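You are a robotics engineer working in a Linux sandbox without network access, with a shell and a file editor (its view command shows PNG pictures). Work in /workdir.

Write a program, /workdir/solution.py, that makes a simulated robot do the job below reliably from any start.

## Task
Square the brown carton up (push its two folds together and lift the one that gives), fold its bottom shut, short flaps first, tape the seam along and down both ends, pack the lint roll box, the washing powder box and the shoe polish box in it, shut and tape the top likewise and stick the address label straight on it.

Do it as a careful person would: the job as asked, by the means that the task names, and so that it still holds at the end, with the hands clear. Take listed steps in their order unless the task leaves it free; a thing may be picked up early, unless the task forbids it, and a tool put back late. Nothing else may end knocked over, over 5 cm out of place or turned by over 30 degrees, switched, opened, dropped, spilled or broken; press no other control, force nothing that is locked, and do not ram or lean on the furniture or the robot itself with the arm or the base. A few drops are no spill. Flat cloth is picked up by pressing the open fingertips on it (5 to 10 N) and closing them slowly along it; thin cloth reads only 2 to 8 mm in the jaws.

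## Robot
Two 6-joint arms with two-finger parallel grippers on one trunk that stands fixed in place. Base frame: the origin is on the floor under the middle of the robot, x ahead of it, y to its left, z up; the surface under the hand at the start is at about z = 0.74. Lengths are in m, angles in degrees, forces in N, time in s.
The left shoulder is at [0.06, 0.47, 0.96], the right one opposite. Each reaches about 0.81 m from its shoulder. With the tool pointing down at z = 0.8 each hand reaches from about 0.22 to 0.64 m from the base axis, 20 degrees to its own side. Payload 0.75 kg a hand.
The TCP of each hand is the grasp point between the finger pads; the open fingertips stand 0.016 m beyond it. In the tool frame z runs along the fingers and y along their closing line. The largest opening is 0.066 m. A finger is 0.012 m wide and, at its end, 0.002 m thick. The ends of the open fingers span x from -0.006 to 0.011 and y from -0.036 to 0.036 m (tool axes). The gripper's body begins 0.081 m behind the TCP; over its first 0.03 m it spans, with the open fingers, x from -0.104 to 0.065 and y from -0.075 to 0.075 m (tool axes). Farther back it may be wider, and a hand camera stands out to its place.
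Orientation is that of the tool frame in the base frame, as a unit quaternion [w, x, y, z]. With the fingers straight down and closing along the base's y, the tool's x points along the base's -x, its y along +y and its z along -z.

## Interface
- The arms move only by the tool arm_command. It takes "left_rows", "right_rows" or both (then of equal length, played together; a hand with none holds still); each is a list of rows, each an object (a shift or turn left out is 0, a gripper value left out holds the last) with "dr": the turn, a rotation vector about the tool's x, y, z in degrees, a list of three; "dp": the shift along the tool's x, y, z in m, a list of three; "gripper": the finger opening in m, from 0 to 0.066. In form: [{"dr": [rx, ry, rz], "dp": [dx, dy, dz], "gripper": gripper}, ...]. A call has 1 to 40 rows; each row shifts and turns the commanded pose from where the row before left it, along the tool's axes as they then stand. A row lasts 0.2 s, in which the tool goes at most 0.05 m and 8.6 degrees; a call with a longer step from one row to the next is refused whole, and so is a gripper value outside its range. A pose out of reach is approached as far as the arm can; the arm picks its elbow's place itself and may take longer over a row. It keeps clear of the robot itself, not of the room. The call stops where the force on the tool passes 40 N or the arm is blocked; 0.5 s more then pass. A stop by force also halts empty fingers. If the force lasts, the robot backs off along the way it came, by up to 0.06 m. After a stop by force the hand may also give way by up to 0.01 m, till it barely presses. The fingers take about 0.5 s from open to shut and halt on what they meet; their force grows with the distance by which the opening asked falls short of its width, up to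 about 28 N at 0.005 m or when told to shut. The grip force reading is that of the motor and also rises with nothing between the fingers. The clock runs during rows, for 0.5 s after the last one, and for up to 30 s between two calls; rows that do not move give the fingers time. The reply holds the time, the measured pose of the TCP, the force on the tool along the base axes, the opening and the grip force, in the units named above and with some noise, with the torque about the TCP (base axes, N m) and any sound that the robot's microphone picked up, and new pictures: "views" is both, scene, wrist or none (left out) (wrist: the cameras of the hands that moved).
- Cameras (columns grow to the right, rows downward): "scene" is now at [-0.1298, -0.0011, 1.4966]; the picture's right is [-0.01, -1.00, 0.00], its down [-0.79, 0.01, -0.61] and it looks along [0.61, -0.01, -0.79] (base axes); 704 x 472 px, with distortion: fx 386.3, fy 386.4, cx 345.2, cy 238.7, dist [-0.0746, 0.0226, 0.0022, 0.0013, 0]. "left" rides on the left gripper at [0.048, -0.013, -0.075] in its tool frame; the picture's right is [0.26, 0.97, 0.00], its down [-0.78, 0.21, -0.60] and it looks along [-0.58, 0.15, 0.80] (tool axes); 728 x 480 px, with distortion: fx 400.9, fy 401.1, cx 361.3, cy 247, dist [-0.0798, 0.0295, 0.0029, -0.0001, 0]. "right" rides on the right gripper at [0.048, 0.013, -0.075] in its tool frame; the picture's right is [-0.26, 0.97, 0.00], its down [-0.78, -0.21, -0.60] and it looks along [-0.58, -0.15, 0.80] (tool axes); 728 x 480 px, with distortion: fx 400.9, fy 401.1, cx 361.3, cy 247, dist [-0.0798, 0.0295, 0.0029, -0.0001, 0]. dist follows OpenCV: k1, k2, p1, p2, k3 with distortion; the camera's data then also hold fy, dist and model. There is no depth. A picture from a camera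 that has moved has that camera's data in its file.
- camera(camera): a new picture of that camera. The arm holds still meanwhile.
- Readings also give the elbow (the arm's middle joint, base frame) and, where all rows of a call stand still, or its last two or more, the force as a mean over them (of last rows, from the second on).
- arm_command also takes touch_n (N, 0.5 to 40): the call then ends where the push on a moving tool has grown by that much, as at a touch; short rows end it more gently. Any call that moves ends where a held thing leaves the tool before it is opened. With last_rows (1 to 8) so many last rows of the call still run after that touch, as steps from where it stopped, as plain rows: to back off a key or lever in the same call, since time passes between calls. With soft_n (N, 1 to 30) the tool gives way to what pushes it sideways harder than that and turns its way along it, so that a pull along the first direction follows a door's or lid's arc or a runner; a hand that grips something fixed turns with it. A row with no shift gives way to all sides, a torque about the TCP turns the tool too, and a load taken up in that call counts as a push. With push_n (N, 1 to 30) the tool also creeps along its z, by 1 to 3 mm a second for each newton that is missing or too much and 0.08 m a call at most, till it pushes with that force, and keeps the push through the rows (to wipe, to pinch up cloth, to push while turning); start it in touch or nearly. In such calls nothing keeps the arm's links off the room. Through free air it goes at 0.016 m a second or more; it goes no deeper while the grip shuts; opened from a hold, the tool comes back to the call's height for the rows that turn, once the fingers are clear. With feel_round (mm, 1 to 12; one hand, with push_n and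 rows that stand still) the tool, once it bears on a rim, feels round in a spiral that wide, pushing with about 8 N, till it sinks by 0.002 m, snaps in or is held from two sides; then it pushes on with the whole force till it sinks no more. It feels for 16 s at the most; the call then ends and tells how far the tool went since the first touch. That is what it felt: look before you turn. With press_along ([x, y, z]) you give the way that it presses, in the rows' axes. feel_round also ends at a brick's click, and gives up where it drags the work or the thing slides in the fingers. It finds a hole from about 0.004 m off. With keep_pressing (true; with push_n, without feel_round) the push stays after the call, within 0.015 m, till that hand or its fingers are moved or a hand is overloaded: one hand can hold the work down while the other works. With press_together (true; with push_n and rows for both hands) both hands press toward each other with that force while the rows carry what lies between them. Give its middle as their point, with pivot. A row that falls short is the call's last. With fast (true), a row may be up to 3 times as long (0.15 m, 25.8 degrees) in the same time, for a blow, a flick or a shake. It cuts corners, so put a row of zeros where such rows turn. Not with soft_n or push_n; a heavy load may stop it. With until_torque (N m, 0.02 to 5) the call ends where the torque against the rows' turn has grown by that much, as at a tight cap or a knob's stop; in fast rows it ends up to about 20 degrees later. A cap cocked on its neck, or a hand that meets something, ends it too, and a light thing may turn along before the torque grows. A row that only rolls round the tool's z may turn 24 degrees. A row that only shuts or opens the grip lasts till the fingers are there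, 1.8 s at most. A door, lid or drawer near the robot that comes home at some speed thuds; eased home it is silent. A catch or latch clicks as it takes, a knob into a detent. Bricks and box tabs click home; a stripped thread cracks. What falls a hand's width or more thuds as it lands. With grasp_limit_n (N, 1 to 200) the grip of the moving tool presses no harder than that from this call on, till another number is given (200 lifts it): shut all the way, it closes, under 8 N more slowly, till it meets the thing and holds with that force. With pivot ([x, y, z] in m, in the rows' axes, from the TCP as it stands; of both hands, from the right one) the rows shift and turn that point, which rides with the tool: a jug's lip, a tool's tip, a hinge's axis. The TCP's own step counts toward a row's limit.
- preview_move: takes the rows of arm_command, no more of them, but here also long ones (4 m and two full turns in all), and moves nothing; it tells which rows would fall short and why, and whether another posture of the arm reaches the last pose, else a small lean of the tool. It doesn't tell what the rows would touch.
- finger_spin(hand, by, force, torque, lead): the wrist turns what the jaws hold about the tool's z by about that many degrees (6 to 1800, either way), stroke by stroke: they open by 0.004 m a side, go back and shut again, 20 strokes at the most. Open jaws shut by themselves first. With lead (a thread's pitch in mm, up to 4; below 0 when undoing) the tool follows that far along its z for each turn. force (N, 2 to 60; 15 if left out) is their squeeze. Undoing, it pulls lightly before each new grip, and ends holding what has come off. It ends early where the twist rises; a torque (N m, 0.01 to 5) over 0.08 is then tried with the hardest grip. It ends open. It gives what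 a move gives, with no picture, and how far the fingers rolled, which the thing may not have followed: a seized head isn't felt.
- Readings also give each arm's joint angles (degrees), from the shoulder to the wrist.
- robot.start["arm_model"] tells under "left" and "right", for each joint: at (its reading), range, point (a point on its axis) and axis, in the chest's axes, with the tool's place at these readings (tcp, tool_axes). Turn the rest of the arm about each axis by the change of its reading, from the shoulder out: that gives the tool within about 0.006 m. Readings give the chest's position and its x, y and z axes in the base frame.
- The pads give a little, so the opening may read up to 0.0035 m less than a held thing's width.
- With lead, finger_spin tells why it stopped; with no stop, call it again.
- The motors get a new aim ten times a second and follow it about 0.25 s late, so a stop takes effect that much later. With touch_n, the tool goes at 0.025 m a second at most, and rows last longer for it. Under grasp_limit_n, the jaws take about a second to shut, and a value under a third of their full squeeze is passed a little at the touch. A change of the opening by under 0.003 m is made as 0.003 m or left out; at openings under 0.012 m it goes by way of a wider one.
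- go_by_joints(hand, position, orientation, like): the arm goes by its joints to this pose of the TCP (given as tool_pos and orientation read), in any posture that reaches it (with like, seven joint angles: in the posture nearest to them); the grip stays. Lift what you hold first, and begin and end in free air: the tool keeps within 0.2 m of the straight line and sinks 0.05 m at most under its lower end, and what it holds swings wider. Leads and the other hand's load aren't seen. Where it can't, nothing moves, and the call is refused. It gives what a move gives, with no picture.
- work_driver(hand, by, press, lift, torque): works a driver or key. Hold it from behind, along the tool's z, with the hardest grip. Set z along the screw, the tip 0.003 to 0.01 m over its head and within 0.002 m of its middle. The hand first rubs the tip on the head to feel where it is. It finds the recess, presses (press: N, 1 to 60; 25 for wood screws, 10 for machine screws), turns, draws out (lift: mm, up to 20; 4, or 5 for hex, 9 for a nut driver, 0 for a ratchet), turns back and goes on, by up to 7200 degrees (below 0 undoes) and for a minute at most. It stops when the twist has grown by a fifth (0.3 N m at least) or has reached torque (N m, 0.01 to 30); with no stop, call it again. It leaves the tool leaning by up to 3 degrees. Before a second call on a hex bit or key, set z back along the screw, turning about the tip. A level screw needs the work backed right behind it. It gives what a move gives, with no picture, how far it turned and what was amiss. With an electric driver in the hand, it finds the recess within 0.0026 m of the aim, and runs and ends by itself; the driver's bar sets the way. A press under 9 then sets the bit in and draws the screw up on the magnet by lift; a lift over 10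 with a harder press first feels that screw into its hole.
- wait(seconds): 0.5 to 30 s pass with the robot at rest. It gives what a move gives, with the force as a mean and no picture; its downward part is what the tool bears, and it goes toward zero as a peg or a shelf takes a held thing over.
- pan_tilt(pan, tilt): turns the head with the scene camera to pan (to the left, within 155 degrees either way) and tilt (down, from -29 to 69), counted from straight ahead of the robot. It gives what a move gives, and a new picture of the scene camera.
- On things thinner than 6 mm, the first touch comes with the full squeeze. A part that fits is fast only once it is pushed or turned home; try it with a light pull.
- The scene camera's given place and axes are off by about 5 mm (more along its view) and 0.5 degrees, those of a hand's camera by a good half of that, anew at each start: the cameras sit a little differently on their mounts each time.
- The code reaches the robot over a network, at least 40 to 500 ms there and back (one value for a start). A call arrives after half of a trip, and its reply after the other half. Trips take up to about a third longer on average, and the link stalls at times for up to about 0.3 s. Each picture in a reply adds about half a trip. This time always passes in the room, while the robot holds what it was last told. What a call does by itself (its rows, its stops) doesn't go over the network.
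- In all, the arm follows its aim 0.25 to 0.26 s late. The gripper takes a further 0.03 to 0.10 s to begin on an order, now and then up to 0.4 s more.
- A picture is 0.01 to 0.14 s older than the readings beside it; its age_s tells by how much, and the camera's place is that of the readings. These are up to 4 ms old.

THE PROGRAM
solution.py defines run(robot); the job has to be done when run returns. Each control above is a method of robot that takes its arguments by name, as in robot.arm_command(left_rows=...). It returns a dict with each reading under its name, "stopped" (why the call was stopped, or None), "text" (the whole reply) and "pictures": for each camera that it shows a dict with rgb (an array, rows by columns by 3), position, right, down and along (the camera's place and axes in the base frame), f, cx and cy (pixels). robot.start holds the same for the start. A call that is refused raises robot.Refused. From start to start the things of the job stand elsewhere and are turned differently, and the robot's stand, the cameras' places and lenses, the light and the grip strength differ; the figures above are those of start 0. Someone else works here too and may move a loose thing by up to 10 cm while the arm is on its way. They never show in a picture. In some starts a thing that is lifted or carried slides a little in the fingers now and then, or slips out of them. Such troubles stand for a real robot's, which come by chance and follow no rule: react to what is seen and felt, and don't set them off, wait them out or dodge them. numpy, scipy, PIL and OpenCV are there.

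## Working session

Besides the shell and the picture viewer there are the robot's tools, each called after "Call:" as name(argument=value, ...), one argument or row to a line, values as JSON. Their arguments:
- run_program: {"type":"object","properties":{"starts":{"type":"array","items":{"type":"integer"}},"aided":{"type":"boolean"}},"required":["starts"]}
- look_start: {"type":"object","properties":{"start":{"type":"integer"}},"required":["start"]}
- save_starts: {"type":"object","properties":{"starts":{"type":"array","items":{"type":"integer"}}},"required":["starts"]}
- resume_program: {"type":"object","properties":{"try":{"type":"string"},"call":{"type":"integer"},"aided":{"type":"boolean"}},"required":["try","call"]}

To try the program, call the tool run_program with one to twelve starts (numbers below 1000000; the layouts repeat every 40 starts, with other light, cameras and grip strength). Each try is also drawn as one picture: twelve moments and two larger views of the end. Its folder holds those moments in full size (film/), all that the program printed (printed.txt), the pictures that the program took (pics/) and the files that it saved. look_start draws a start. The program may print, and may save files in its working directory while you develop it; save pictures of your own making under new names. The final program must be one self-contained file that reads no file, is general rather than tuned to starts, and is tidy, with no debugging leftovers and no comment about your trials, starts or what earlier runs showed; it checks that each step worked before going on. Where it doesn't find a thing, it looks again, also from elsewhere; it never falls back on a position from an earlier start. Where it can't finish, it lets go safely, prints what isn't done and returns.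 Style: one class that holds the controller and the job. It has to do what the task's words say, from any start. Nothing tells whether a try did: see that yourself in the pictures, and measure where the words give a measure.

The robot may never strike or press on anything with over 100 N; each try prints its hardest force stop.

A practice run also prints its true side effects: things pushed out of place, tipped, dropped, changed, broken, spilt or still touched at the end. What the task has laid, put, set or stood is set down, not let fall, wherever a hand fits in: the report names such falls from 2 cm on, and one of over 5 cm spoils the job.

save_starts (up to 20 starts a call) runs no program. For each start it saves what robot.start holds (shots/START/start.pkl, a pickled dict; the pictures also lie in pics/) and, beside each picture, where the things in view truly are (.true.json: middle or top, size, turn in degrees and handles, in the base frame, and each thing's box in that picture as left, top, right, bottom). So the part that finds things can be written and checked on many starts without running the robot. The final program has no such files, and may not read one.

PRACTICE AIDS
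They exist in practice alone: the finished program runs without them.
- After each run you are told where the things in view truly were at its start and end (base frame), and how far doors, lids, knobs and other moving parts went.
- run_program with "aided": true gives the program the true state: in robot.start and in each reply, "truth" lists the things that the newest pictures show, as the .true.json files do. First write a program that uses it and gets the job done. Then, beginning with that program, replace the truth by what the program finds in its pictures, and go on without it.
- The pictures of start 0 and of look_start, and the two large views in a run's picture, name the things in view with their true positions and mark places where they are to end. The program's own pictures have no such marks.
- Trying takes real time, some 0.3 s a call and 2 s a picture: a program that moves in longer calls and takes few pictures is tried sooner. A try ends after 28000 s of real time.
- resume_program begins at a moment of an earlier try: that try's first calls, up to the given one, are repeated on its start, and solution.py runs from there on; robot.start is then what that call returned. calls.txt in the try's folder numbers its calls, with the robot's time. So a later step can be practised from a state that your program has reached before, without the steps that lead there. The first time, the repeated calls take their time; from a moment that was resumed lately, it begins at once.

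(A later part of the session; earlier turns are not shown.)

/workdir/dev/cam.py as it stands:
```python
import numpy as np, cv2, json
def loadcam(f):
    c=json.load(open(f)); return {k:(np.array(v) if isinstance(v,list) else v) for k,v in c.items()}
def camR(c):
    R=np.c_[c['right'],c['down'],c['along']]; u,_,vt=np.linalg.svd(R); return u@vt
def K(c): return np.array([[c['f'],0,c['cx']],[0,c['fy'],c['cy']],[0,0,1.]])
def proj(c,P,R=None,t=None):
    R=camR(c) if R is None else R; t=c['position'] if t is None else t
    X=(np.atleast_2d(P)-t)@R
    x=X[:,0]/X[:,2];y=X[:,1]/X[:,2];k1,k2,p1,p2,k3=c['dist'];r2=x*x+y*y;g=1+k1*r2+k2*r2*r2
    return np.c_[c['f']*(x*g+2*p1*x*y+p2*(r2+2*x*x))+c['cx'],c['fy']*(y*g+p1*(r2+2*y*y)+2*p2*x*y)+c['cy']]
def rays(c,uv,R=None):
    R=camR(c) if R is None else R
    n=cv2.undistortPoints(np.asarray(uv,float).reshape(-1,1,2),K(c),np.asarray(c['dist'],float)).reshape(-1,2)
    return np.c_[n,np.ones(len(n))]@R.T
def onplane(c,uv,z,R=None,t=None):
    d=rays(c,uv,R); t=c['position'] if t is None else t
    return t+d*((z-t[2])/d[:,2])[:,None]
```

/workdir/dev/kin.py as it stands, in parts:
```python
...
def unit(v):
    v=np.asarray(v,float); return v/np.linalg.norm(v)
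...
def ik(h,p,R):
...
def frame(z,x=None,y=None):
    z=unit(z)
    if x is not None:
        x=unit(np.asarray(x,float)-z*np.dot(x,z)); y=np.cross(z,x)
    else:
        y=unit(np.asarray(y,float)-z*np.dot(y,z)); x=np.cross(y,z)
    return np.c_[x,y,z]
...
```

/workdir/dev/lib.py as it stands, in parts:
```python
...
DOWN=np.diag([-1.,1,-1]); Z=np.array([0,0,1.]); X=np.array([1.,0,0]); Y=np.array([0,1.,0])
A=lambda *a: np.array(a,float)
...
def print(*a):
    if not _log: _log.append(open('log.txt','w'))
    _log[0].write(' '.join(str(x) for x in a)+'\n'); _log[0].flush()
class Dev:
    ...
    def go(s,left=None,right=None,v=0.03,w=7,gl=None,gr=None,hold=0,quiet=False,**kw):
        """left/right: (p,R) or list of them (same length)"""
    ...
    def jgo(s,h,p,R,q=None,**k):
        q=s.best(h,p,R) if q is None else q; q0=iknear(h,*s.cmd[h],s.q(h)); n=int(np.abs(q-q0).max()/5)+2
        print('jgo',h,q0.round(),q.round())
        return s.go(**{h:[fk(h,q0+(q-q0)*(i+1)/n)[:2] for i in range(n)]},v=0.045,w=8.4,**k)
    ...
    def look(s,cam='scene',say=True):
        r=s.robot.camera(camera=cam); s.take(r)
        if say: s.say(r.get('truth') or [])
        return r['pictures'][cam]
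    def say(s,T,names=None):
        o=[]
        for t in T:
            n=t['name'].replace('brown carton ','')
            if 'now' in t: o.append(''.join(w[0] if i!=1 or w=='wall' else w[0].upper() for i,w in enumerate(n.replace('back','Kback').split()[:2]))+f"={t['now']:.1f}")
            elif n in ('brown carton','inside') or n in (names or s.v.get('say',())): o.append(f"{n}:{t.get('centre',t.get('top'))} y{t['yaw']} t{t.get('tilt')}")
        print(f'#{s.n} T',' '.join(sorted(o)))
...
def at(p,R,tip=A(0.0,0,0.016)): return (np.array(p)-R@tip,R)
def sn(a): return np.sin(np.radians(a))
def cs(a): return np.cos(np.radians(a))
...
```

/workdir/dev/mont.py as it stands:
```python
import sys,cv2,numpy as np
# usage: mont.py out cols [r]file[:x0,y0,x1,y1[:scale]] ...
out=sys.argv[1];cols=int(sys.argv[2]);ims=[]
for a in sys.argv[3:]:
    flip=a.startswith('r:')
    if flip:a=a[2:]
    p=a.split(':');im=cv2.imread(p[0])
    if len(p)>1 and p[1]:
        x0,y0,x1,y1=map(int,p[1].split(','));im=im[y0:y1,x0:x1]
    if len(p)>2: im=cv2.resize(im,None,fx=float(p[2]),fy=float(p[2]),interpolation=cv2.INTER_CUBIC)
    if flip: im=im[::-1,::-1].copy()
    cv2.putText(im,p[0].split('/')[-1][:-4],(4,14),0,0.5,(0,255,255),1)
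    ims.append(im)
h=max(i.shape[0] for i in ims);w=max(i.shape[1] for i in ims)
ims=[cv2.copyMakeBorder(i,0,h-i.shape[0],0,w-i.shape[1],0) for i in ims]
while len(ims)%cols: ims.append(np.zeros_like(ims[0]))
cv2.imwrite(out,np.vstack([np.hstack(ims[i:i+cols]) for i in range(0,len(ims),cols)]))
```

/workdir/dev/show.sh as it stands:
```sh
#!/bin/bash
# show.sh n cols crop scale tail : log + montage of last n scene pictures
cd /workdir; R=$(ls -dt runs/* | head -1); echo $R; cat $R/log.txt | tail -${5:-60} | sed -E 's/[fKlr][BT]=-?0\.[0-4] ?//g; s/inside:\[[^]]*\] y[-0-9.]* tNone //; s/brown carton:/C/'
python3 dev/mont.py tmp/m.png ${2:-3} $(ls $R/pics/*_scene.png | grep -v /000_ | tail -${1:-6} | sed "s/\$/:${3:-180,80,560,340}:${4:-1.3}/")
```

View /workdir/tmp/m.png

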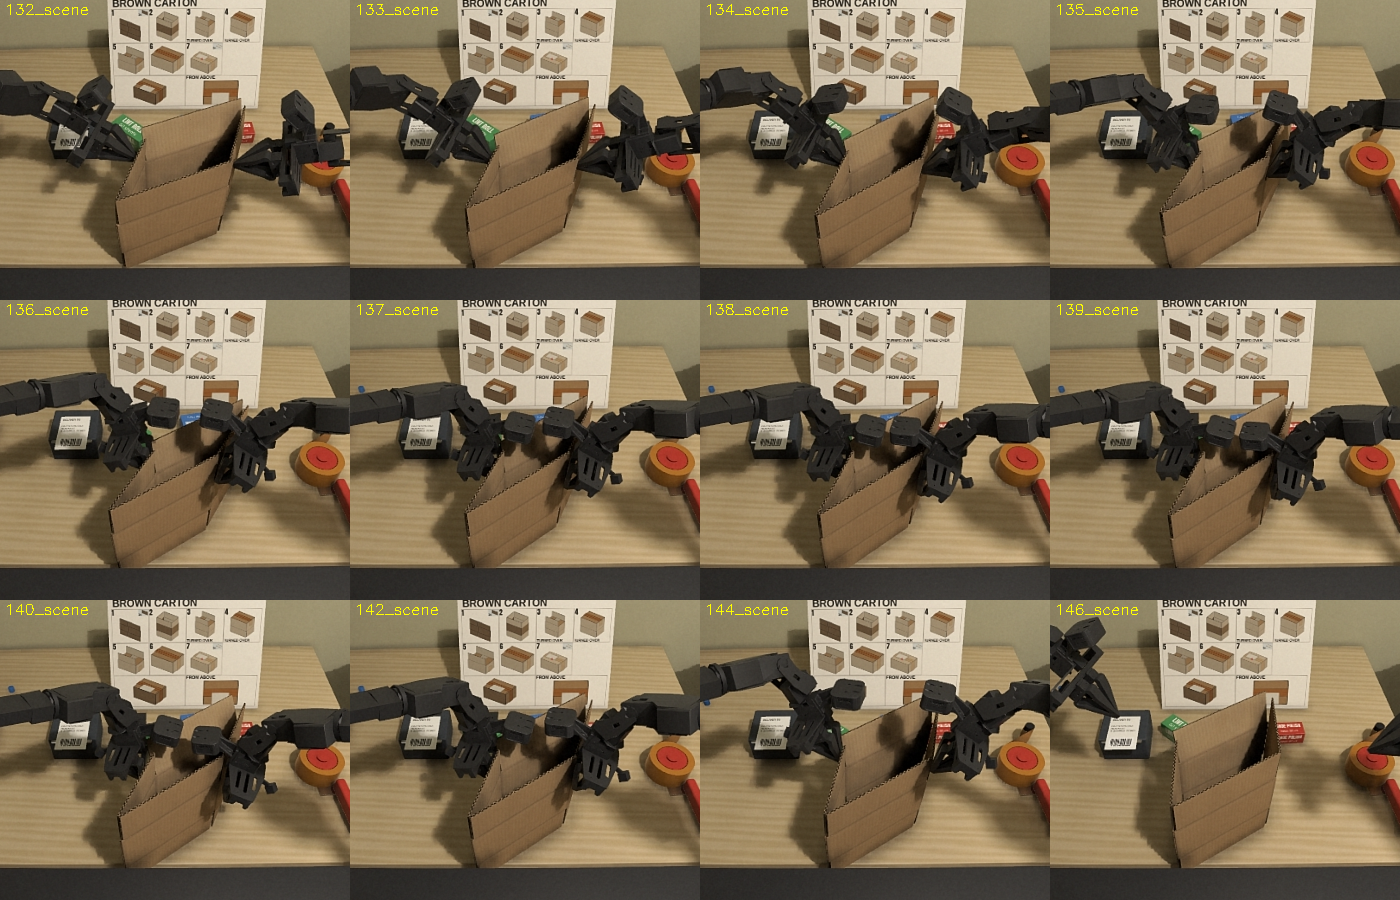

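```bash
cd /workdir; cat > solution.py <<'E'
import sys; sys.path.insert(0,'/workdir/dev')
from lib import *
def run(robot):
    d=Dev(robot,('034_start0',93))
    k=d.truth['back bottom flap']; a=unit(k['axis']); a=a*np.sign(a[1]); up=unit(np.array(k['centre'])-k['pivot'])
    G=np.array(k['pivot'])+up*0.055-a*0.07; R=frame(-up+a*0.25,x=a)
    print(ik('right',G,R))
    R=frame(-Z+a*0.3,x=a)
    d.jgo('right',G+Z*0.06,R,gr=0.05); d.go(right=(G,R),v=0.015); d.go(gr=0,hold=4); d.look()
    f=d.truth['left bottom flap']; H=np.array(f['pivot']); t=unit(f['axis']); t*=np.sign(t[0]); u=np.cross(t,Z)
    def P(s,z,e):
        return at(H+u*s+Z*z,frame(u*cs(e)-Z*sn(e),x=-u),A(0.0025,0,0.016))
    d.jgo('left',*P(-0.06,0.13,45),gl=0,quiet=True); d.go(left=P(-0.03,0.058,40))
    for a in (0,10,20,30,45,60,80,95,110,125,140,150):
        r=0.055 if a<100 else 0.05
        d.go(left=P(r*sn(a),r*cs(a),np.interp(a,(0,20,90,140),(40,40,62,72))),v=0.005,quiet=True,views='scene'); d.say(d.r['truth']); print('    ',d.r['left_force'],d.r['right_force'])
    d.go(left=P(0.04,0.0,70),v=0.008); d.look()
    d.go(left=P(0.03,0.05,60),v=0.008); d.look()
    d.go(left=P(-0.1,0.13,45)); d.look()
E
```

```text
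(no output)
```

Call:
resume_program(
  try="034_start0",
  call=93,
  aided=true,
)

```text
start 0: the program ran to its end; ended at 151 s after 24 calls; force stops 0; side effects: post carton back bottom is still touched; picture: runs/040_start0/film.png
truly, at the start (base frame, m): brown carton middle [0.405, 0.005, 0.742], turned -90.0 degrees; lint roll box middle [0.595, 0.079, 0.763], turned 138.0 degrees; brown carton inside top [0.36, 0.005, 0.818], turned -90.0 degrees; washing powder box middle [0.629, -0.098, 0.76], turned 10.0 degrees; shoe polish box middle [0.6, -0.205, 0.758], turned -177.0 degrees; address label middle [0.55, 0.22, 0.815], turned -90.0 degrees; brown carton back bottom flap middle [0.316, -0.145, 0.751], turned to 0.0 degrees (shut 90.0, open 0.0); brown carton back wall middle [0.405, -0.145, 0.751], turned to 178.0 degrees (shut 90.0, open 0.0); brown carton left bottom flap middle [0.32, 0.04, 0.748], turned to 0.0 degrees (shut 90.0, open 0.0); brown carton front bottom flap middle [0.316, 0.005, 0.742], turned to 0.0 degrees (shut 90.0, open 0.0); brown carton back top flap middle [0.494, -0.145, 0.751], turned to 0.0 degrees (shut 90.0, open 0.0); brown carton left wall middle [0.405, 0.04, 0.748], turned to 2.0 degrees (shut 90.0, open 0.0); brown carton left top flap middle [0.49, 0.04, 0.748], turned to 0.0 degrees (shut 90.0, open 0.0); brown carton front top flap middle [0.494, 0.005, 0.742], turned to 0.0 degrees (shut 90.0, open 0.0); label feeder middle [0.576, 0.22, 0.777], turned -90.0 degrees; red tape gun middle [0.444, -0.403, 0.769], turned 5.0 degrees
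truly, at the end (base frame, m): brown carton middle [0.254, -0.037, 0.87], turned -104.0 degrees; lint roll box middle [0.595, 0.079, 0.763], turned 138.0 degrees; brown carton inside top [0.33, -0.056, 0.913], turned -104.0 degrees; washing powder box middle [0.629, -0.098, 0.76], turned 10.0 degrees; shoe polish box middle [0.6, -0.205, 0.758], turned -177.0 degrees; address label middle [0.55, 0.22, 0.815], turned -90.0 degrees; brown carton back bottom flap middle [0.409, -0.072, 0.955], turned to -4.0 degrees (shut 90.0, open 0.0); brown carton right bottom flap middle [0.304, -0.163, 0.953], turned to -0.0 degrees (shut 90.0, open 0.0); brown carton back wall middle [0.404, -0.071, 0.866], turned to 88.9 degrees (shut 90.0, open 0.0); brown carton right wall middle [0.302, -0.162, 0.868], turned to 91.1 degrees (shut 90.0, open 0.0); brown carton left bottom flap middle [0.358, 0.053, 0.953], turned to 1.5 degrees (shut 90.0, open 0.0); brown carton front bottom flap middle [0.257, -0.037, 0.959], turned to 0.3 degrees (shut 90.0, open 0.0); brown carton left wall middle [0.356, 0.055, 0.868], turned to 91.1 degrees (shut 90.0, open 0.0); brown carton back top flap middle [0.399, -0.07, 0.778], turned to 4.8 degrees (shut 90.0, open 0.0); brown carton right top flap middle [0.3, -0.162, 0.783], turned to 0.0 degrees (shut 90.0, open 0.0); brown carton front top flap middle [0.253, -0.036, 0.781], turned to 0.9 degrees (shut 90.0, open 0.0)
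truly, parts that move: brown carton back bottom flap turns from 90 (shut) to 0 (open) degrees: 0 at the start, -15.6 to 0 on the way, -4 at the end; brown carton back wall turns from 90 (shut) to 0 (open) degrees: 178 at the start, 62.3 to 178 on the way, 88.9 at the end; brown carton left bottom flap turns from 90 (shut) to 0 (open) degrees: 0 at the start, 0 to 10.5 on the way, 1.5 at the end; brown carton front bottom flap turns from 90 (shut) to 0 (open) degrees: 0 at the start, 0 to 0.3 on the way, 0.3 at the end; brown carton back top flap turns from 90 (shut) to 0 (open) degrees: 0 at the start, 0 to 7.6 on the way, 4.8 at the end; brown carton left wall turns from 90 (shut) to 0 (open) degrees: 2 at the start, 2 to 117.7 on the way, 91.1 at the end; brown carton left top flap turns from 90 (shut) to 0 (open) degrees: 0 at the start, -1.2 to 0.5 on the way, -1.2 at the end; brown carton front top flap turns from 90 (shut) to 0 (open) degrees: 0 at the start, 0 to 1 on the way, 0.9 at the end
```

```bash
cd /workdir; dev/show.sh 16 4 190,60,540,360 1.0 80 | cut -c1-200
```

```text
runs/040_start0
[array([ 36.2991,  21.7316,  79.6191,  20.7047,  78.6432, 137.8947]), array([  36.2991,   21.7316,   79.6191, -159.2953,  -78.6432,  -42.1053])]
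jgo right [ 51.  44.  15.   2. 123. -35.] [ 41.  12.  82.  10.  73. 143.]
#94 r [ 0.392  -0.1381  1.0218] lag [ 0.5 -1.7  8.2] [ 0.9 -0.8 -0.4] F [5.8, 5.0, 1.4] w 0.0506 q [ 41  13  82  10  73 143]
#95 r [ 0.3918 -0.1393  0.9749] lag [ 0.7 -0.5 -4.9] [-0.1  0.3  0. ] F [1.1, 0.8, 2.4] w 0.0506 q [ 41  14  90  11  62 141]
#96 r [ 0.392  -0.139   0.9747] lag [ 0.5 -0.8 -4.7] [-0.3  0.3  0.3] F [0.3, -1.8, 10.0] w 0.0032 q [ 41  14  90  11  62 141]
#97 T KB=-7.3 KT=2.4 Kw=98.3 C[0.258, -0.013, 0.87] y-104.0 t91 fT=1.0 lw=81.7 rw=81.7
jgo left [  4. -13. 106.   0.  87.   4.] [ 29.  15.  82.  45.  80. -90.]
#99 l [0.3713 0.1059 0.9841] lag [ 2.1 -1.3  1.1] [-0.1 -0.5  0.2] F [1.2, -0.4, 1.5] w 0.0 q [  31   19   93   54   70 -102]
#100 T KB=-6.2 KT=2.8 Kw=96.7 C[0.258, -0.017, 0.871] y-104.0 t92 lT=0.5 lw=83.3 rw=83.3
     [-4.4, 3.9, -0.2] [-0.3, -2.6, 8.9]
#101 T KB=-6.1 KT=2.9 Kw=90.4 C[0.253, -0.033, 0.871] y-104.0 t92 lT=0.5 lw=89.6 rw=89.6
     [-3.4, 4.6, 0.2] [0.0, -1.8, 10.4]
#102 T KB=-6.0 KT=2.9 Kw=84.7 C[0.25, -0.048, 0.871] y-104.0 t92 lB=0.6 lT=0.5 lw=95.3 rw=95.3
     [-4.1, 6.1, -0.2] [-0.6, -1.2, 10.0]
#103 T KB=-5.8 KT=2.9 Kw=79.1 C[0.248, -0.062, 0.871] y-104.0 t92 lB=1.0 lT=0.5 lw=100.9 rw=100.9
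     [-4.8, 4.2, -0.8] [1.2, -1.5, 8.8]
#104 T KB=-5.6 KT=2.9 Kw=72.1 C[0.249, -0.08, 0.871] y-104.0 t92 lB=1.0 lT=0.5 lw=107.9 rw=107.9
     [-4.4, 5.9, -0.3] [0.8, -1.5, 9.3]
#105 T KB=-5.4 KT=3.3 Kw=67.1 C[0.251, -0.094, 0.87] y-104.0 t92 lB=1.0 lT=0.5 lw=112.9 rw=112.9
     [-5.1, 5.2, -0.9] [0.6, -0.4, 9.2]
#106 T KB=-5.3 KT=4.4 Kw=64.9 C[0.252, -0.099, 0.87] y-104.0 t91 fT=1.0 lB=4.3 lw=115.1 rw=115.1
     [-3.4, 5.7, 0.3] [-0.2, -1.0, 6.4]
#107 T KB=-5.2 KT=4.5 Kw=62.3 C[0.254, -0.106, 0.869] y-104.0 t91 fT=1.0 lB=5.4 lw=117.7 rw=117.7
     [-4.1, 6.4, 2.2] [0.4, -1.4, 6.3]
#108 T KB=-5.1 KT=6.6 Kw=62.5 C[0.255, -0.106, 0.867] y-104.0 t91 fT=1.0 lB=7.6 lT=-0.8 lw=117.5 rw=117.5
     [-4.2, 4.6, 9.7] [0.8, -0.8, 5.6]
#109 T KB=-5.1 KT=7.5 Kw=62.7 C[0.255, -0.105, 0.866] y-104.0 t90 fT=0.9 lB=9.5 lT=-1.2 lw=117.3 rw=117.3
     [-3.6, 4.2, 14.5] [1.8, 0.7, 4.8]
#110 T KB=-4.9 KT=7.5 Kw=62.7 C[0.255, -0.105, 0.866] y-104.0 t90 fT=0.9 lB=10.0 lT=-1.2 lw=117.3 rw=117.3
     [-0.8, 0.3, 20.7] [1.7, 1.8, 4.8]
#111 T KB=-4.8 KT=7.6 Kw=62.9 C[0.255, -0.105, 0.867] y-104.0 t90 fT=0.9 lB=10.5 lT=-1.2 lw=117.1 rw=117.1
     [2.0, -4.9, 23.6] [1.9, 1.5, 3.6]
#112 l [0.3415 0.0355 0.9231] lag [ 2.6 -2.6  7.8] [-0.5 -0.8 -0.2] F [-4.4, 7.1, -1.8] w 0.0 q [ 50  29  77  19  66 -68]
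#113 T KB=-4.1 KT=5.2 Kw=65.3 C[0.253, -0.099, 0.869] y-104.0 t91 fT=0.9 lB=4.8 lT=-1.2 lw=114.7 rw=114.7
#114 l [0.348  0.0433 0.9637] lag [ 0.9  1.3 16.4] [-0.8 -1.3  0.1] F [5.9, -5.5, -0.6] w 0.0 q [ 46  25  79  30  68 -76]
#115 T KB=-4.0 KT=4.8 Kw=75.7 C[0.251, -0.071, 0.87] y-104.0 t91 lB=2.3 lT=-1.2 lw=104.3 rw=104.3
#116 l [0.3976 0.1675 1.0387] lag [ 1.8  0.9 19.4] [-0.9 -2.1 -0.3] F [0.6, -1.0, -3.9] w 0.0 q [ 24  15  85  45  83 -94]
#117 T KB=-4.0 KT=4.8 Kw=88.9 C[0.254, -0.037, 0.87] y-104.0 t91 fT=0.9 lB=1.5 lw=91.1 rw=91.1
```

View /workdir/tmp/m.png

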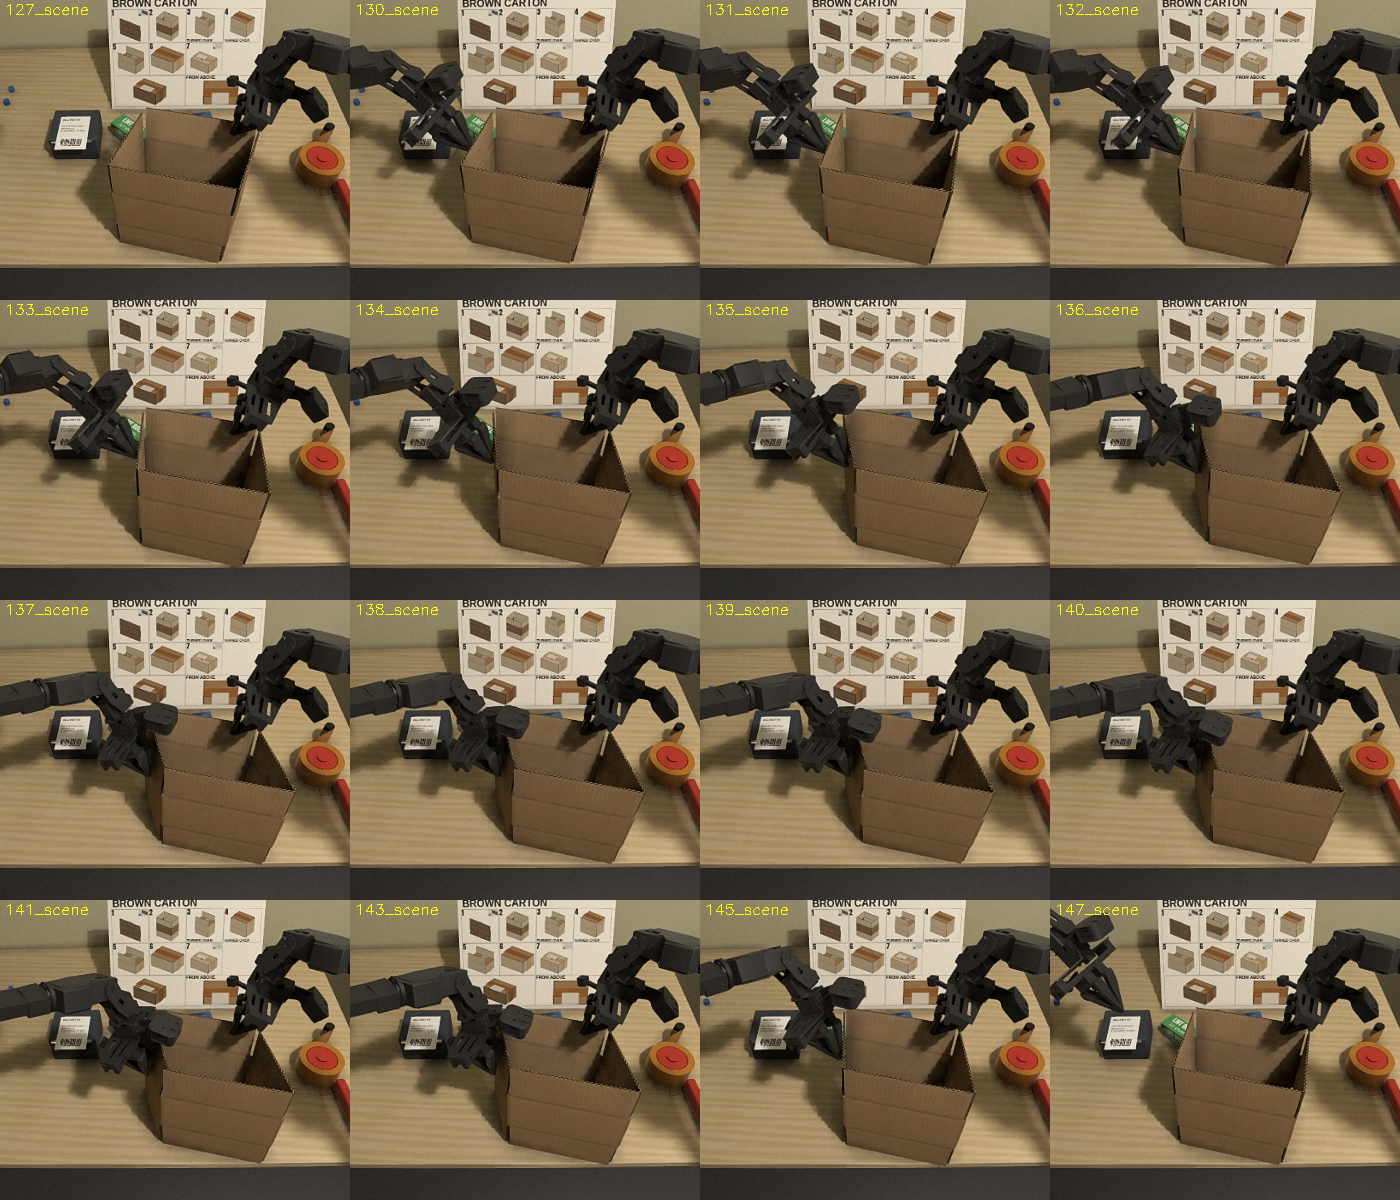

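```bash
cd /workdir; cat dev/lib.py; cat dev/kin.py; cat dev/show.sh; cat solution.py
```

```text
import sys,pickle,re
sys.path.insert(0,'/workdir/dev')
import numpy as np, cv2
from kin import *
from cam import *
np.set_printoptions(precision=4, suppress=True, linewidth=200)
def q2R(q): return Rot.from_quat([q[1],q[2],q[3],q[0]]).as_matrix()
def R2q(R):
    q=Rot.from_matrix(R).as_quat(); return [float(q[3]),float(q[0]),float(q[1]),float(q[2])]
def rv(R): return np.degrees(Rot.from_matrix(R).as_rotvec())
def fromrv(v): return Rot.from_rotvec(np.radians(v)).as_matrix()
DOWN=np.diag([-1.,1,-1]); Z=np.array([0,0,1.]); X=np.array([1.,0,0]); Y=np.array([0,1.,0])
A=lambda *a: np.array(a,float)
HANDS=('left','right')
_log=[]
def print(*a):
    if not _log: _log.append(open('log.txt','w'))
    _log[0].write(' '.join(str(x) for x in a)+'\n'); _log[0].flush()
class Dev:
    def __init__(s,robot,resume=None):
        s.robot=robot; s.r=robot.start; s.n=0; s.rec=[]; s.log={}; s.truth={}; s.v={}
        s.cmd={h:s.pose(h) for h in HANDS}
        if resume:
            log=pickle.load(open(f'/workdir/runs/{resume[0]}/state.pkl','rb'))
            s.log={k:v for k,v in log.items() if k<=resume[1]}; s.n=resume[1]; s.cmd,s.truth,s.v=pickle.loads(s.log[s.n])
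        s.take(s.r,0)
    def pose(s,h): return np.array(s.r[h+'_tool_pos']),q2R(s.r[h+'_orientation'])
    def q(s,h): return np.delete(s.r[h+'_joint angles'],2)
    def take(s,r,inc=1):
        s.n+=inc
        if 'left_tool_pos' in r: s.r=r
        if r.get('pictures'):
            for t in r.get('truth') or []: s.truth[t['name'].replace('brown carton ','')]=t
        s.rec.append((s.n,dict(s.cmd),{k:v for k,v in r.items() if k not in ('pictures','text')},list(r.get('pictures') or []))); pickle.dump(s.rec,open('rec.pkl','wb'))
        s.save()
    def save(s):
        s.log[s.n]=pickle.dumps((s.cmd,s.truth,s.v)); pickle.dump(s.log,open('state.pkl','wb'))
    def show(s,hs):
        for h in hs:
            p,R=s.pose(h)
            print(f'#{s.n} {h[0]}',p,'lag',np.round((s.cmd[h][0]-p)*1000,1),np.round(rv(s.cmd[h][1]@R.T),1),'F',s.r[h+'_force'],'w',s.r[h+'_width'],'q',s.q(h).round().astype(int))
        x=[l for l in s.r['text'].split('\n') if not re.match(r'(time|left_|right_|chest|head pan|(left|right) joints allow|stops so)',l)]
        if x: print('    ',[re.sub(r'; the commanded.*|: the force on the tool changed.*','',l) for l in x])
    def go(s,left=None,right=None,v=0.03,w=7,gl=None,gr=None,hold=0,quiet=False,**kw):
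        """left/right: (p,R) or list of them (same length)"""
        W={h:(x if isinstance(x,list) else [x]) for h,x in (('left',left),('right',right)) if x is not None}
        G={'left':gl,'right':gr}
        for h in HANDS:
            if G[h] is not None and h not in W: W[h]=[s.cmd[h]]*max([len(x) for x in W.values()]+[1])
        P={h:[s.cmd[h]] for h in W}
        for k in range(len(next(iter(W.values())))):
            n=1
            for h in W:
                p0,R0=P[h][-1];p1,R1=W[h][k]
                n=max(n,int(np.ceil(np.linalg.norm(p1-p0)/v-1e-6)),int(np.ceil(np.linalg.norm(rv(R0.T@R1))/w-1e-6)))
            for h in W:
                p0,R0=P[h][-1];p1,R1=W[h][k];d=rv(R0.T@R1)
                P[h]+=[(p0+(np.array(p1)-p0)*(i+1)/n,R0@fromrv(d*(i+1)/n)) for i in range(n)]
        Q={h:iknear(h,*s.cmd[h],s.q(h)) for h in W}; i=1
        while i<len(P[h]):
            Qn={g:iknear(g,*P[g][i],Q[g]) if Q[g] is not None else None for g in W}
            big=max([np.abs(Qn[g]-Q[g]).max() for g in W if Qn[g] is not None]+[0])
            if big>10 and max(np.linalg.norm(P[g][i][0]-P[g][i-1][0])+np.linalg.norm(P[g][i][1]-P[g][i-1][1])*.1 for g in W)>3e-4:
                for g in W:
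                    (p0,R0),(p1,R1)=P[g][i-1],P[g][i]; P[g].insert(i,((p0+p1)/2,R0@fromrv(rv(R0.T@R1)/2)))
            else: Q=Qn; i+=1
        for h in W: P[h]+=[P[h][-1]]*hold
        N=len(P[h])-1
        for a in range(0,N,40):
            b=min(N,a+40); args={}
            for h in W:
                rows=[]
                for i in range(a,b):
                    (p0,R0),(p1,R1)=P[h][i],P[h][i+1]
                    row={'dp':(R0.T@(p1-p0)).tolist(),'dr':rv(R0.T@R1).tolist()}
                    if G[h] is not None: row['gripper']=G[h]
                    rows.append(row)
                args[h+'_rows']=rows
            k=dict(kw)
            if b<N: k.pop('views',None)
            r=s.robot.arm_command(**args,**k); s.r=r
            m=re.search(r'stopped in row (\d+)',r['stopped'] or '')
            for h in W:
                p,R=s.pose(h)
                if m and 'row\'s line' in r['stopped']:
                    i=a+int(m.group(1)); (p0,R0),(p1,R1)=P[h][i-1],P[h][i]; d=p1-p0
                    t=(p-p0)@d/(d@d) if d@d>1e-12 else 0
                    s.cmd[h]=(p0+t*d,R0@fromrv(rv(R0.T@R1)*np.clip(t,0,1)))
                elif r['stopped'] or 'out of reach' in r['text'] or 'push_n' in kw or 'soft_n' in kw: s.cmd[h]=(p,R)
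                else: s.cmd[h]=P[h][b]
            s.take(r)
            if not quiet or r['stopped']: s.show(W)
            if r['stopped']: return False
        return True
    def joints(s,h,p,R,like=None):
        k={} if like is None else {'like':[float(x) for x in np.insert(like,2,0)]}
        r=s.robot.go_by_joints(hand=h,position=[float(x) for x in p],orientation=R2q(R),**k); s.r=r; s.cmd[h]=(np.array(p),R); s.take(r); s.show([h])
    def best(s,h,p,R):
        return max(ik(h,p,R),key=lambda q:-abs(q[3])-abs(q[5])*.5-1000*(margin(q)<0))
    def jgo(s,h,p,R,q=None,**k):
        q=s.best(h,p,R) if q is None else q; q0=iknear(h,*s.cmd[h],s.q(h)); n=int(np.abs(q-q0).max()/5)+2
        print('jgo',h,q0.round(),q.round())
        return s.go(**{h:[fk(h,q0+(q-q0)*(i+1)/n)[:2] for i in range(n)]},v=0.045,w=8.4,**k)
    def rel(s,h,d,**k):
        p,R=s.cmd[h]; return s.go(**{h:(p+np.array(d),R)},**k)
    def look(s,cam='scene',say=True):
        r=s.robot.camera(camera=cam); s.take(r)
        if say: s.say(r.get('truth') or [])
        return r['pictures'][cam]
    def say(s,T,names=None):
        o=[]
        for t in T:
            n=t['name'].replace('brown carton ','')
            if 'now' in t: o.append(''.join(w[0] if i!=1 or w=='wall' else w[0].upper() for i,w in enumerate(n.replace('back','Kback').split()[:2]))+f"={t['now']:.1f}")
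            elif n in ('brown carton','inside') or n in (names or s.v.get('say',())): o.append(f"{n}:{t.get('centre',t.get('top'))} y{t['yaw']} t{t.get('tilt')}")
        print(f'#{s.n} T',' '.join(sorted(o)))
    def head(s,pan,tilt):
        r=s.robot.pan_tilt(pan=pan,tilt=tilt); s.take(r); return r['pictures']['scene']
    def touch(s,h,d,n=6,v=0.003):
        d=np.array(d,float); goal=s.cmd[h][0]+d; u=unit(d); last=None
        for i in range(6):
            p,R=s.cmd[h]
            if (goal-p)@u<0.0005 or s.go(**{h:(goal,R)},v=v,touch_n=n): return False
            now=s.pose(h)[0]@u
            if last is not None and now-last<0.0015: return True
            last=now
    KQ=A(1.25,4.6,4.0,1.0,1.6,0.2)
    def loaded(s,h,p,R,F,tip=A(0,0,0)):
        """command that makes the tool at (p,R) exert F at tool point tip"""
        q=iknear(h,p,R,s.q(h)); F=np.array(F,float)
        P,R2,_,_=fk(h,q+jac(h,q).T@np.r_[F,np.cross(R@tip,F)]/s.KQ)
        return P,R2
def at(p,R,tip=A(0.0,0,0.016)): return (np.array(p)-R@tip,R)
def sn(a): return np.sin(np.radians(a))
def cs(a): return np.cos(np.radians(a))
ROLLER=A(0.1415,-0.0505,0); GRIP=A(-0.059,-0.017,-0.005)
def gunR(az,beta):
    u=A(cs(az),sn(az),0); Y0=np.cross(u,Z)
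    return np.c_[-cs(beta)*Z-sn(beta)*Y0,-sn(beta)*Z+cs(beta)*Y0,-u]
def gunpose(p,az,beta,g=40,pt=ROLLER):
    G=gunR(az,beta); return np.array(p)+G@(GRIP-pt),G@rot('y',-g)@DOWN
def sqpose(c,M,h,tilt,roll,gap,tip=A(0.0025,0,0.016)):
    """hand h on the end wall of a carton with centre c, axes M (x,y=long axis,z); roll: direction the hand leans to, from M z toward -M x"""
    s=SG[h]; up=M@A(-sn(roll),0,cs(roll)); n=M[:,1]*s
    R=frame(n*cs(tilt)-up*sn(tilt),x=-up)
    return at(c-n*gap,R,tip)
import numpy as np
from scipy.spatial.transform import Rotation as Rot
def unit(v):
    v=np.asarray(v,float); return v/np.linalg.norm(v)
def rot(ax,deg):
    ax={'x':[1,0,0],'y':[0,1,0],'z':[0,0,1]}[ax] if isinstance(ax,str) else ax
    return Rot.from_rotvec(unit(ax)*np.radians(deg)).as_matrix()
SG={'left':-1,'right':1}
LIM=np.array([[-175,175],[-104,70],[2,178],[-175,175],[-105,126],[-175,175]],float)
UP=np.hypot(0.06,0.3); OFF=np.degrees(np.arctan2(0.06,0.3)); FORE=0.3; HAND=0.1998
def fk(h,q):
    s=SG[h]; S=np.array([0.06,-s*0.47,0.96])
    R=rot('z',s*q[0])@rot('y',q[1]); E=S+R@[0.06,0,0.3]
    R=R@rot('y',q[2]); W=E+R@[0,0,FORE]
    R=R@rot('z',s*q[3])@rot('y',q[4])@rot('z',s*q[5])
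    return W+R[:,2]*HAND,R,E,W
def ik(h,p,R):
    s=SG[h]; S=np.array([0.06,-s*0.47,0.96])
    W=np.asarray(p)-R[:,2]*HAND-S
    d=np.linalg.norm(W); 
    if d>UP+FORE-1e-4: return []
    yaw=np.degrees(np.arctan2(W[1],W[0])); r=np.hypot(W[0],W[1])
    a=np.degrees(np.arccos((UP**2+d*d-FORE**2)/(2*UP*d))); b=np.degrees(np.arccos((FORE**2+d*d-UP**2)/(2*FORE*d)))
    th=np.degrees(np.arctan2(r,W[2]))
    q1=th-a-OFF; q2=th+b-q1
    M=(rot('z',yaw)@rot('y',q1+q2)).T@R
    out=[]
    for k in (1,-1):
        q4=k*np.degrees(np.arccos(np.clip(M[2,2],-1,1)))
        q3=np.degrees(np.arctan2(k*M[1,2],k*M[0,2])); q5=np.degrees(np.arctan2(k*M[2,1],-k*M[2,0]))
        out.append(np.array([s*yaw,q1,q2,s*q3,q4,s*q5]))
    return out
def margin(q): return float(np.min(np.minimum(q-LIM[:,0],LIM[:,1]-q)))
def frame(z,x=None,y=None):
    z=unit(z)
    if x is not None:
        x=unit(np.asarray(x,float)-z*np.dot(x,z)); y=np.cross(z,x)
    else:
        y=unit(np.asarray(y,float)-z*np.dot(y,z)); x=np.cross(y,z)
    return np.c_[x,y,z]
if __name__=='__main__':
    np.set_printoptions(precision=4,suppress=True)
    for h,q,p,o in [('right',[33.4,22.3,105.6,-11.5,56.8,119.9],[0.4054,-0.2827,0.834],[0.07,0.639,0.764,-0.059]),('left',[45.6,20.4,119.3,-59.9,28.0,97.6],[0.4208,0.2181,0.8263],[0.295,-0.006,0.955,0.0]),('left',[50.37,7.67,80.38,.07,92.91,50.12],[0.3123,0.1653,1.0598],[-0.005,0.002,1.0,0.006])]:
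        P,R,E,W=fk(h,q); print(P-p,Rot.from_matrix(R).as_quat()[[3,0,1,2]],o,ik(h,P,R))
def jac(h,q):
    s=SG[h]; S=np.array([0.06,-s*0.47,0.96]); P,R,E,W=fk(h,q)
    R1=rot('z',s*q[0]); R3=R1@rot('y',q[1]+q[2]); R4=R3@rot('z',s*q[3])
    ax=[s*R1[:,2],R1[:,1],R1[:,1],s*R3[:,2],R4[:,1],s*R[:,2]]; pt=[S,S,E,W,W,W]
    return np.array([np.r_[np.cross(a,P-p),a] for a,p in zip(ax,pt)]).T
def iknear(h,p,R,q):
    c=ik(h,p,R)
    return min(c,key=lambda x:np.abs(x-q).sum()) if c else None
#!/bin/bash
# show.sh n cols crop scale tail : log + montage of last n scene pictures
cd /workdir; R=$(ls -dt runs/* | head -1); echo $R; cat $R/log.txt | tail -${5:-60} | sed -E 's/[fKlr][BT]=-?0\.[0-4] ?//g; s/inside:\[[^]]*\] y[-0-9.]* tNone //; s/brown carton:/C/'
python3 dev/mont.py tmp/m.png ${2:-3} $(ls $R/pics/*_scene.png | grep -v /000_ | tail -${1:-6} | sed "s/\$/:${3:-180,80,560,340}:${4:-1.3}/")
import sys; sys.path.insert(0,'/workdir/dev')
from lib import *
def run(robot):
    d=Dev(robot,('034_start0',93))
    k=d.truth['back bottom flap']; a=unit(k['axis']); a=a*np.sign(a[1]); up=unit(np.array(k['centre'])-k['pivot'])
    G=np.array(k['pivot'])+up*0.055-a*0.07; R=frame(-up+a*0.25,x=a)
    print(ik('right',G,R))
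    R=frame(-Z+a*0.3,x=a)
    d.jgo('right',G+Z*0.06,R,gr=0.05); d.go(right=(G,R),v=0.015); d.go(gr=0,hold=4); d.look()
    f=d.truth['left bottom flap']; H=np.array(f['pivot']); t=unit(f['axis']); t*=np.sign(t[0]); u=np.cross(t,Z)
    def P(s,z,e):
        return at(H+u*s+Z*z,frame(u*cs(e)-Z*sn(e),x=-u),A(0.0025,0,0.016))
    d.jgo('left',*P(-0.06,0.13,45),gl=0,quiet=True); d.go(left=P(-0.03,0.058,40))
    for a in (0,10,20,30,45,60,80,95,110,125,140,150):
        r=0.055 if a<100 else 0.05
        d.go(left=P(r*sn(a),r*cs(a),np.interp(a,(0,20,90,140),(40,40,62,72))),v=0.005,quiet=True,views='scene'); d.say(d.r['truth']); print('    ',d.r['left_force'],d.r['right_force'])
    d.go(left=P(0.04,0.0,70),v=0.008); d.look()
    d.go(left=P(0.03,0.05,60),v=0.008); d.look()
    d.go(left=P(-0.1,0.13,45)); d.look()
```

```bash
cd /workdir; cat > solution.py <<'E'
import sys; sys.path.insert(0,'/workdir/dev')
from lib import *
def run(robot):
    d=Dev(robot,('034_start0',93))
    def hinge(n):
        f=d.truth[n+' bottom flap']; H=np.array(f['pivot']); t=unit(f['axis']); u=np.cross(t,Z)
        c=(np.array(d.truth['left bottom flap']['pivot'])+d.truth['right bottom flap']['pivot'])/2
        u*=np.sign(u@(c-H)); return H,u
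    H,u=hinge('left'); t=np.cross(Z,u); t*=np.sign(t[0]); print(H,u,t)
    def P(a,r=0.055):
        w=u*sn(a)+Z*cs(a)
        return H+w*r-t*0.03*1, frame(-w,x=-t)
    for a in (0,30,60): print(ik('right',*P(a)))
    d.jgo('left',A(0.3,0.42,1.08),DOWN,quiet=True)
    d.jgo('right',*P(0,0.11),gr=0.05); d.go(right=P(0),v=0.015); d.go(gr=0,hold=4); d.look()
    for a in (15,30,45,60,68):
        d.go(right=[P(a-7),P(a)],v=0.01,w=4,views='scene'); d.say(d.r['truth'])
    d.go(gr=0.02,hold=2); d.go(right=P(68,0.11),v=0.01); d.look()
    H,u=hinge('left')
    def Q(s,z,e=90):
        return at(H+u*s+Z*z,frame(u*cs(e)-Z*sn(e),x=-u),A(0.0025,0,0.016))
    d.go(right=(d.cmd['right'][0]+Z*0.06,d.cmd['right'][1]))
    d.jgo('right',*Q(0.015,0.11),gr=0,quiet=True)
    for a in (30,45,60,80,95,110,125,140,150):
        r=0.06 if a<100 else 0.045
        d.go(right=Q(r*sn(a)+0.004*-cs(a),r*cs(a)+0.004*sn(a)),v=0.006,quiet=True,views='scene'); d.say(d.r['truth']); print('    ',d.r['right_force'])
    d.go(right=Q(0.045,-0.02),v=0.008); d.look()
    d.go(right=Q(0.06,0.12),v=0.01); d.look()
E
```

```text
(no output)
```

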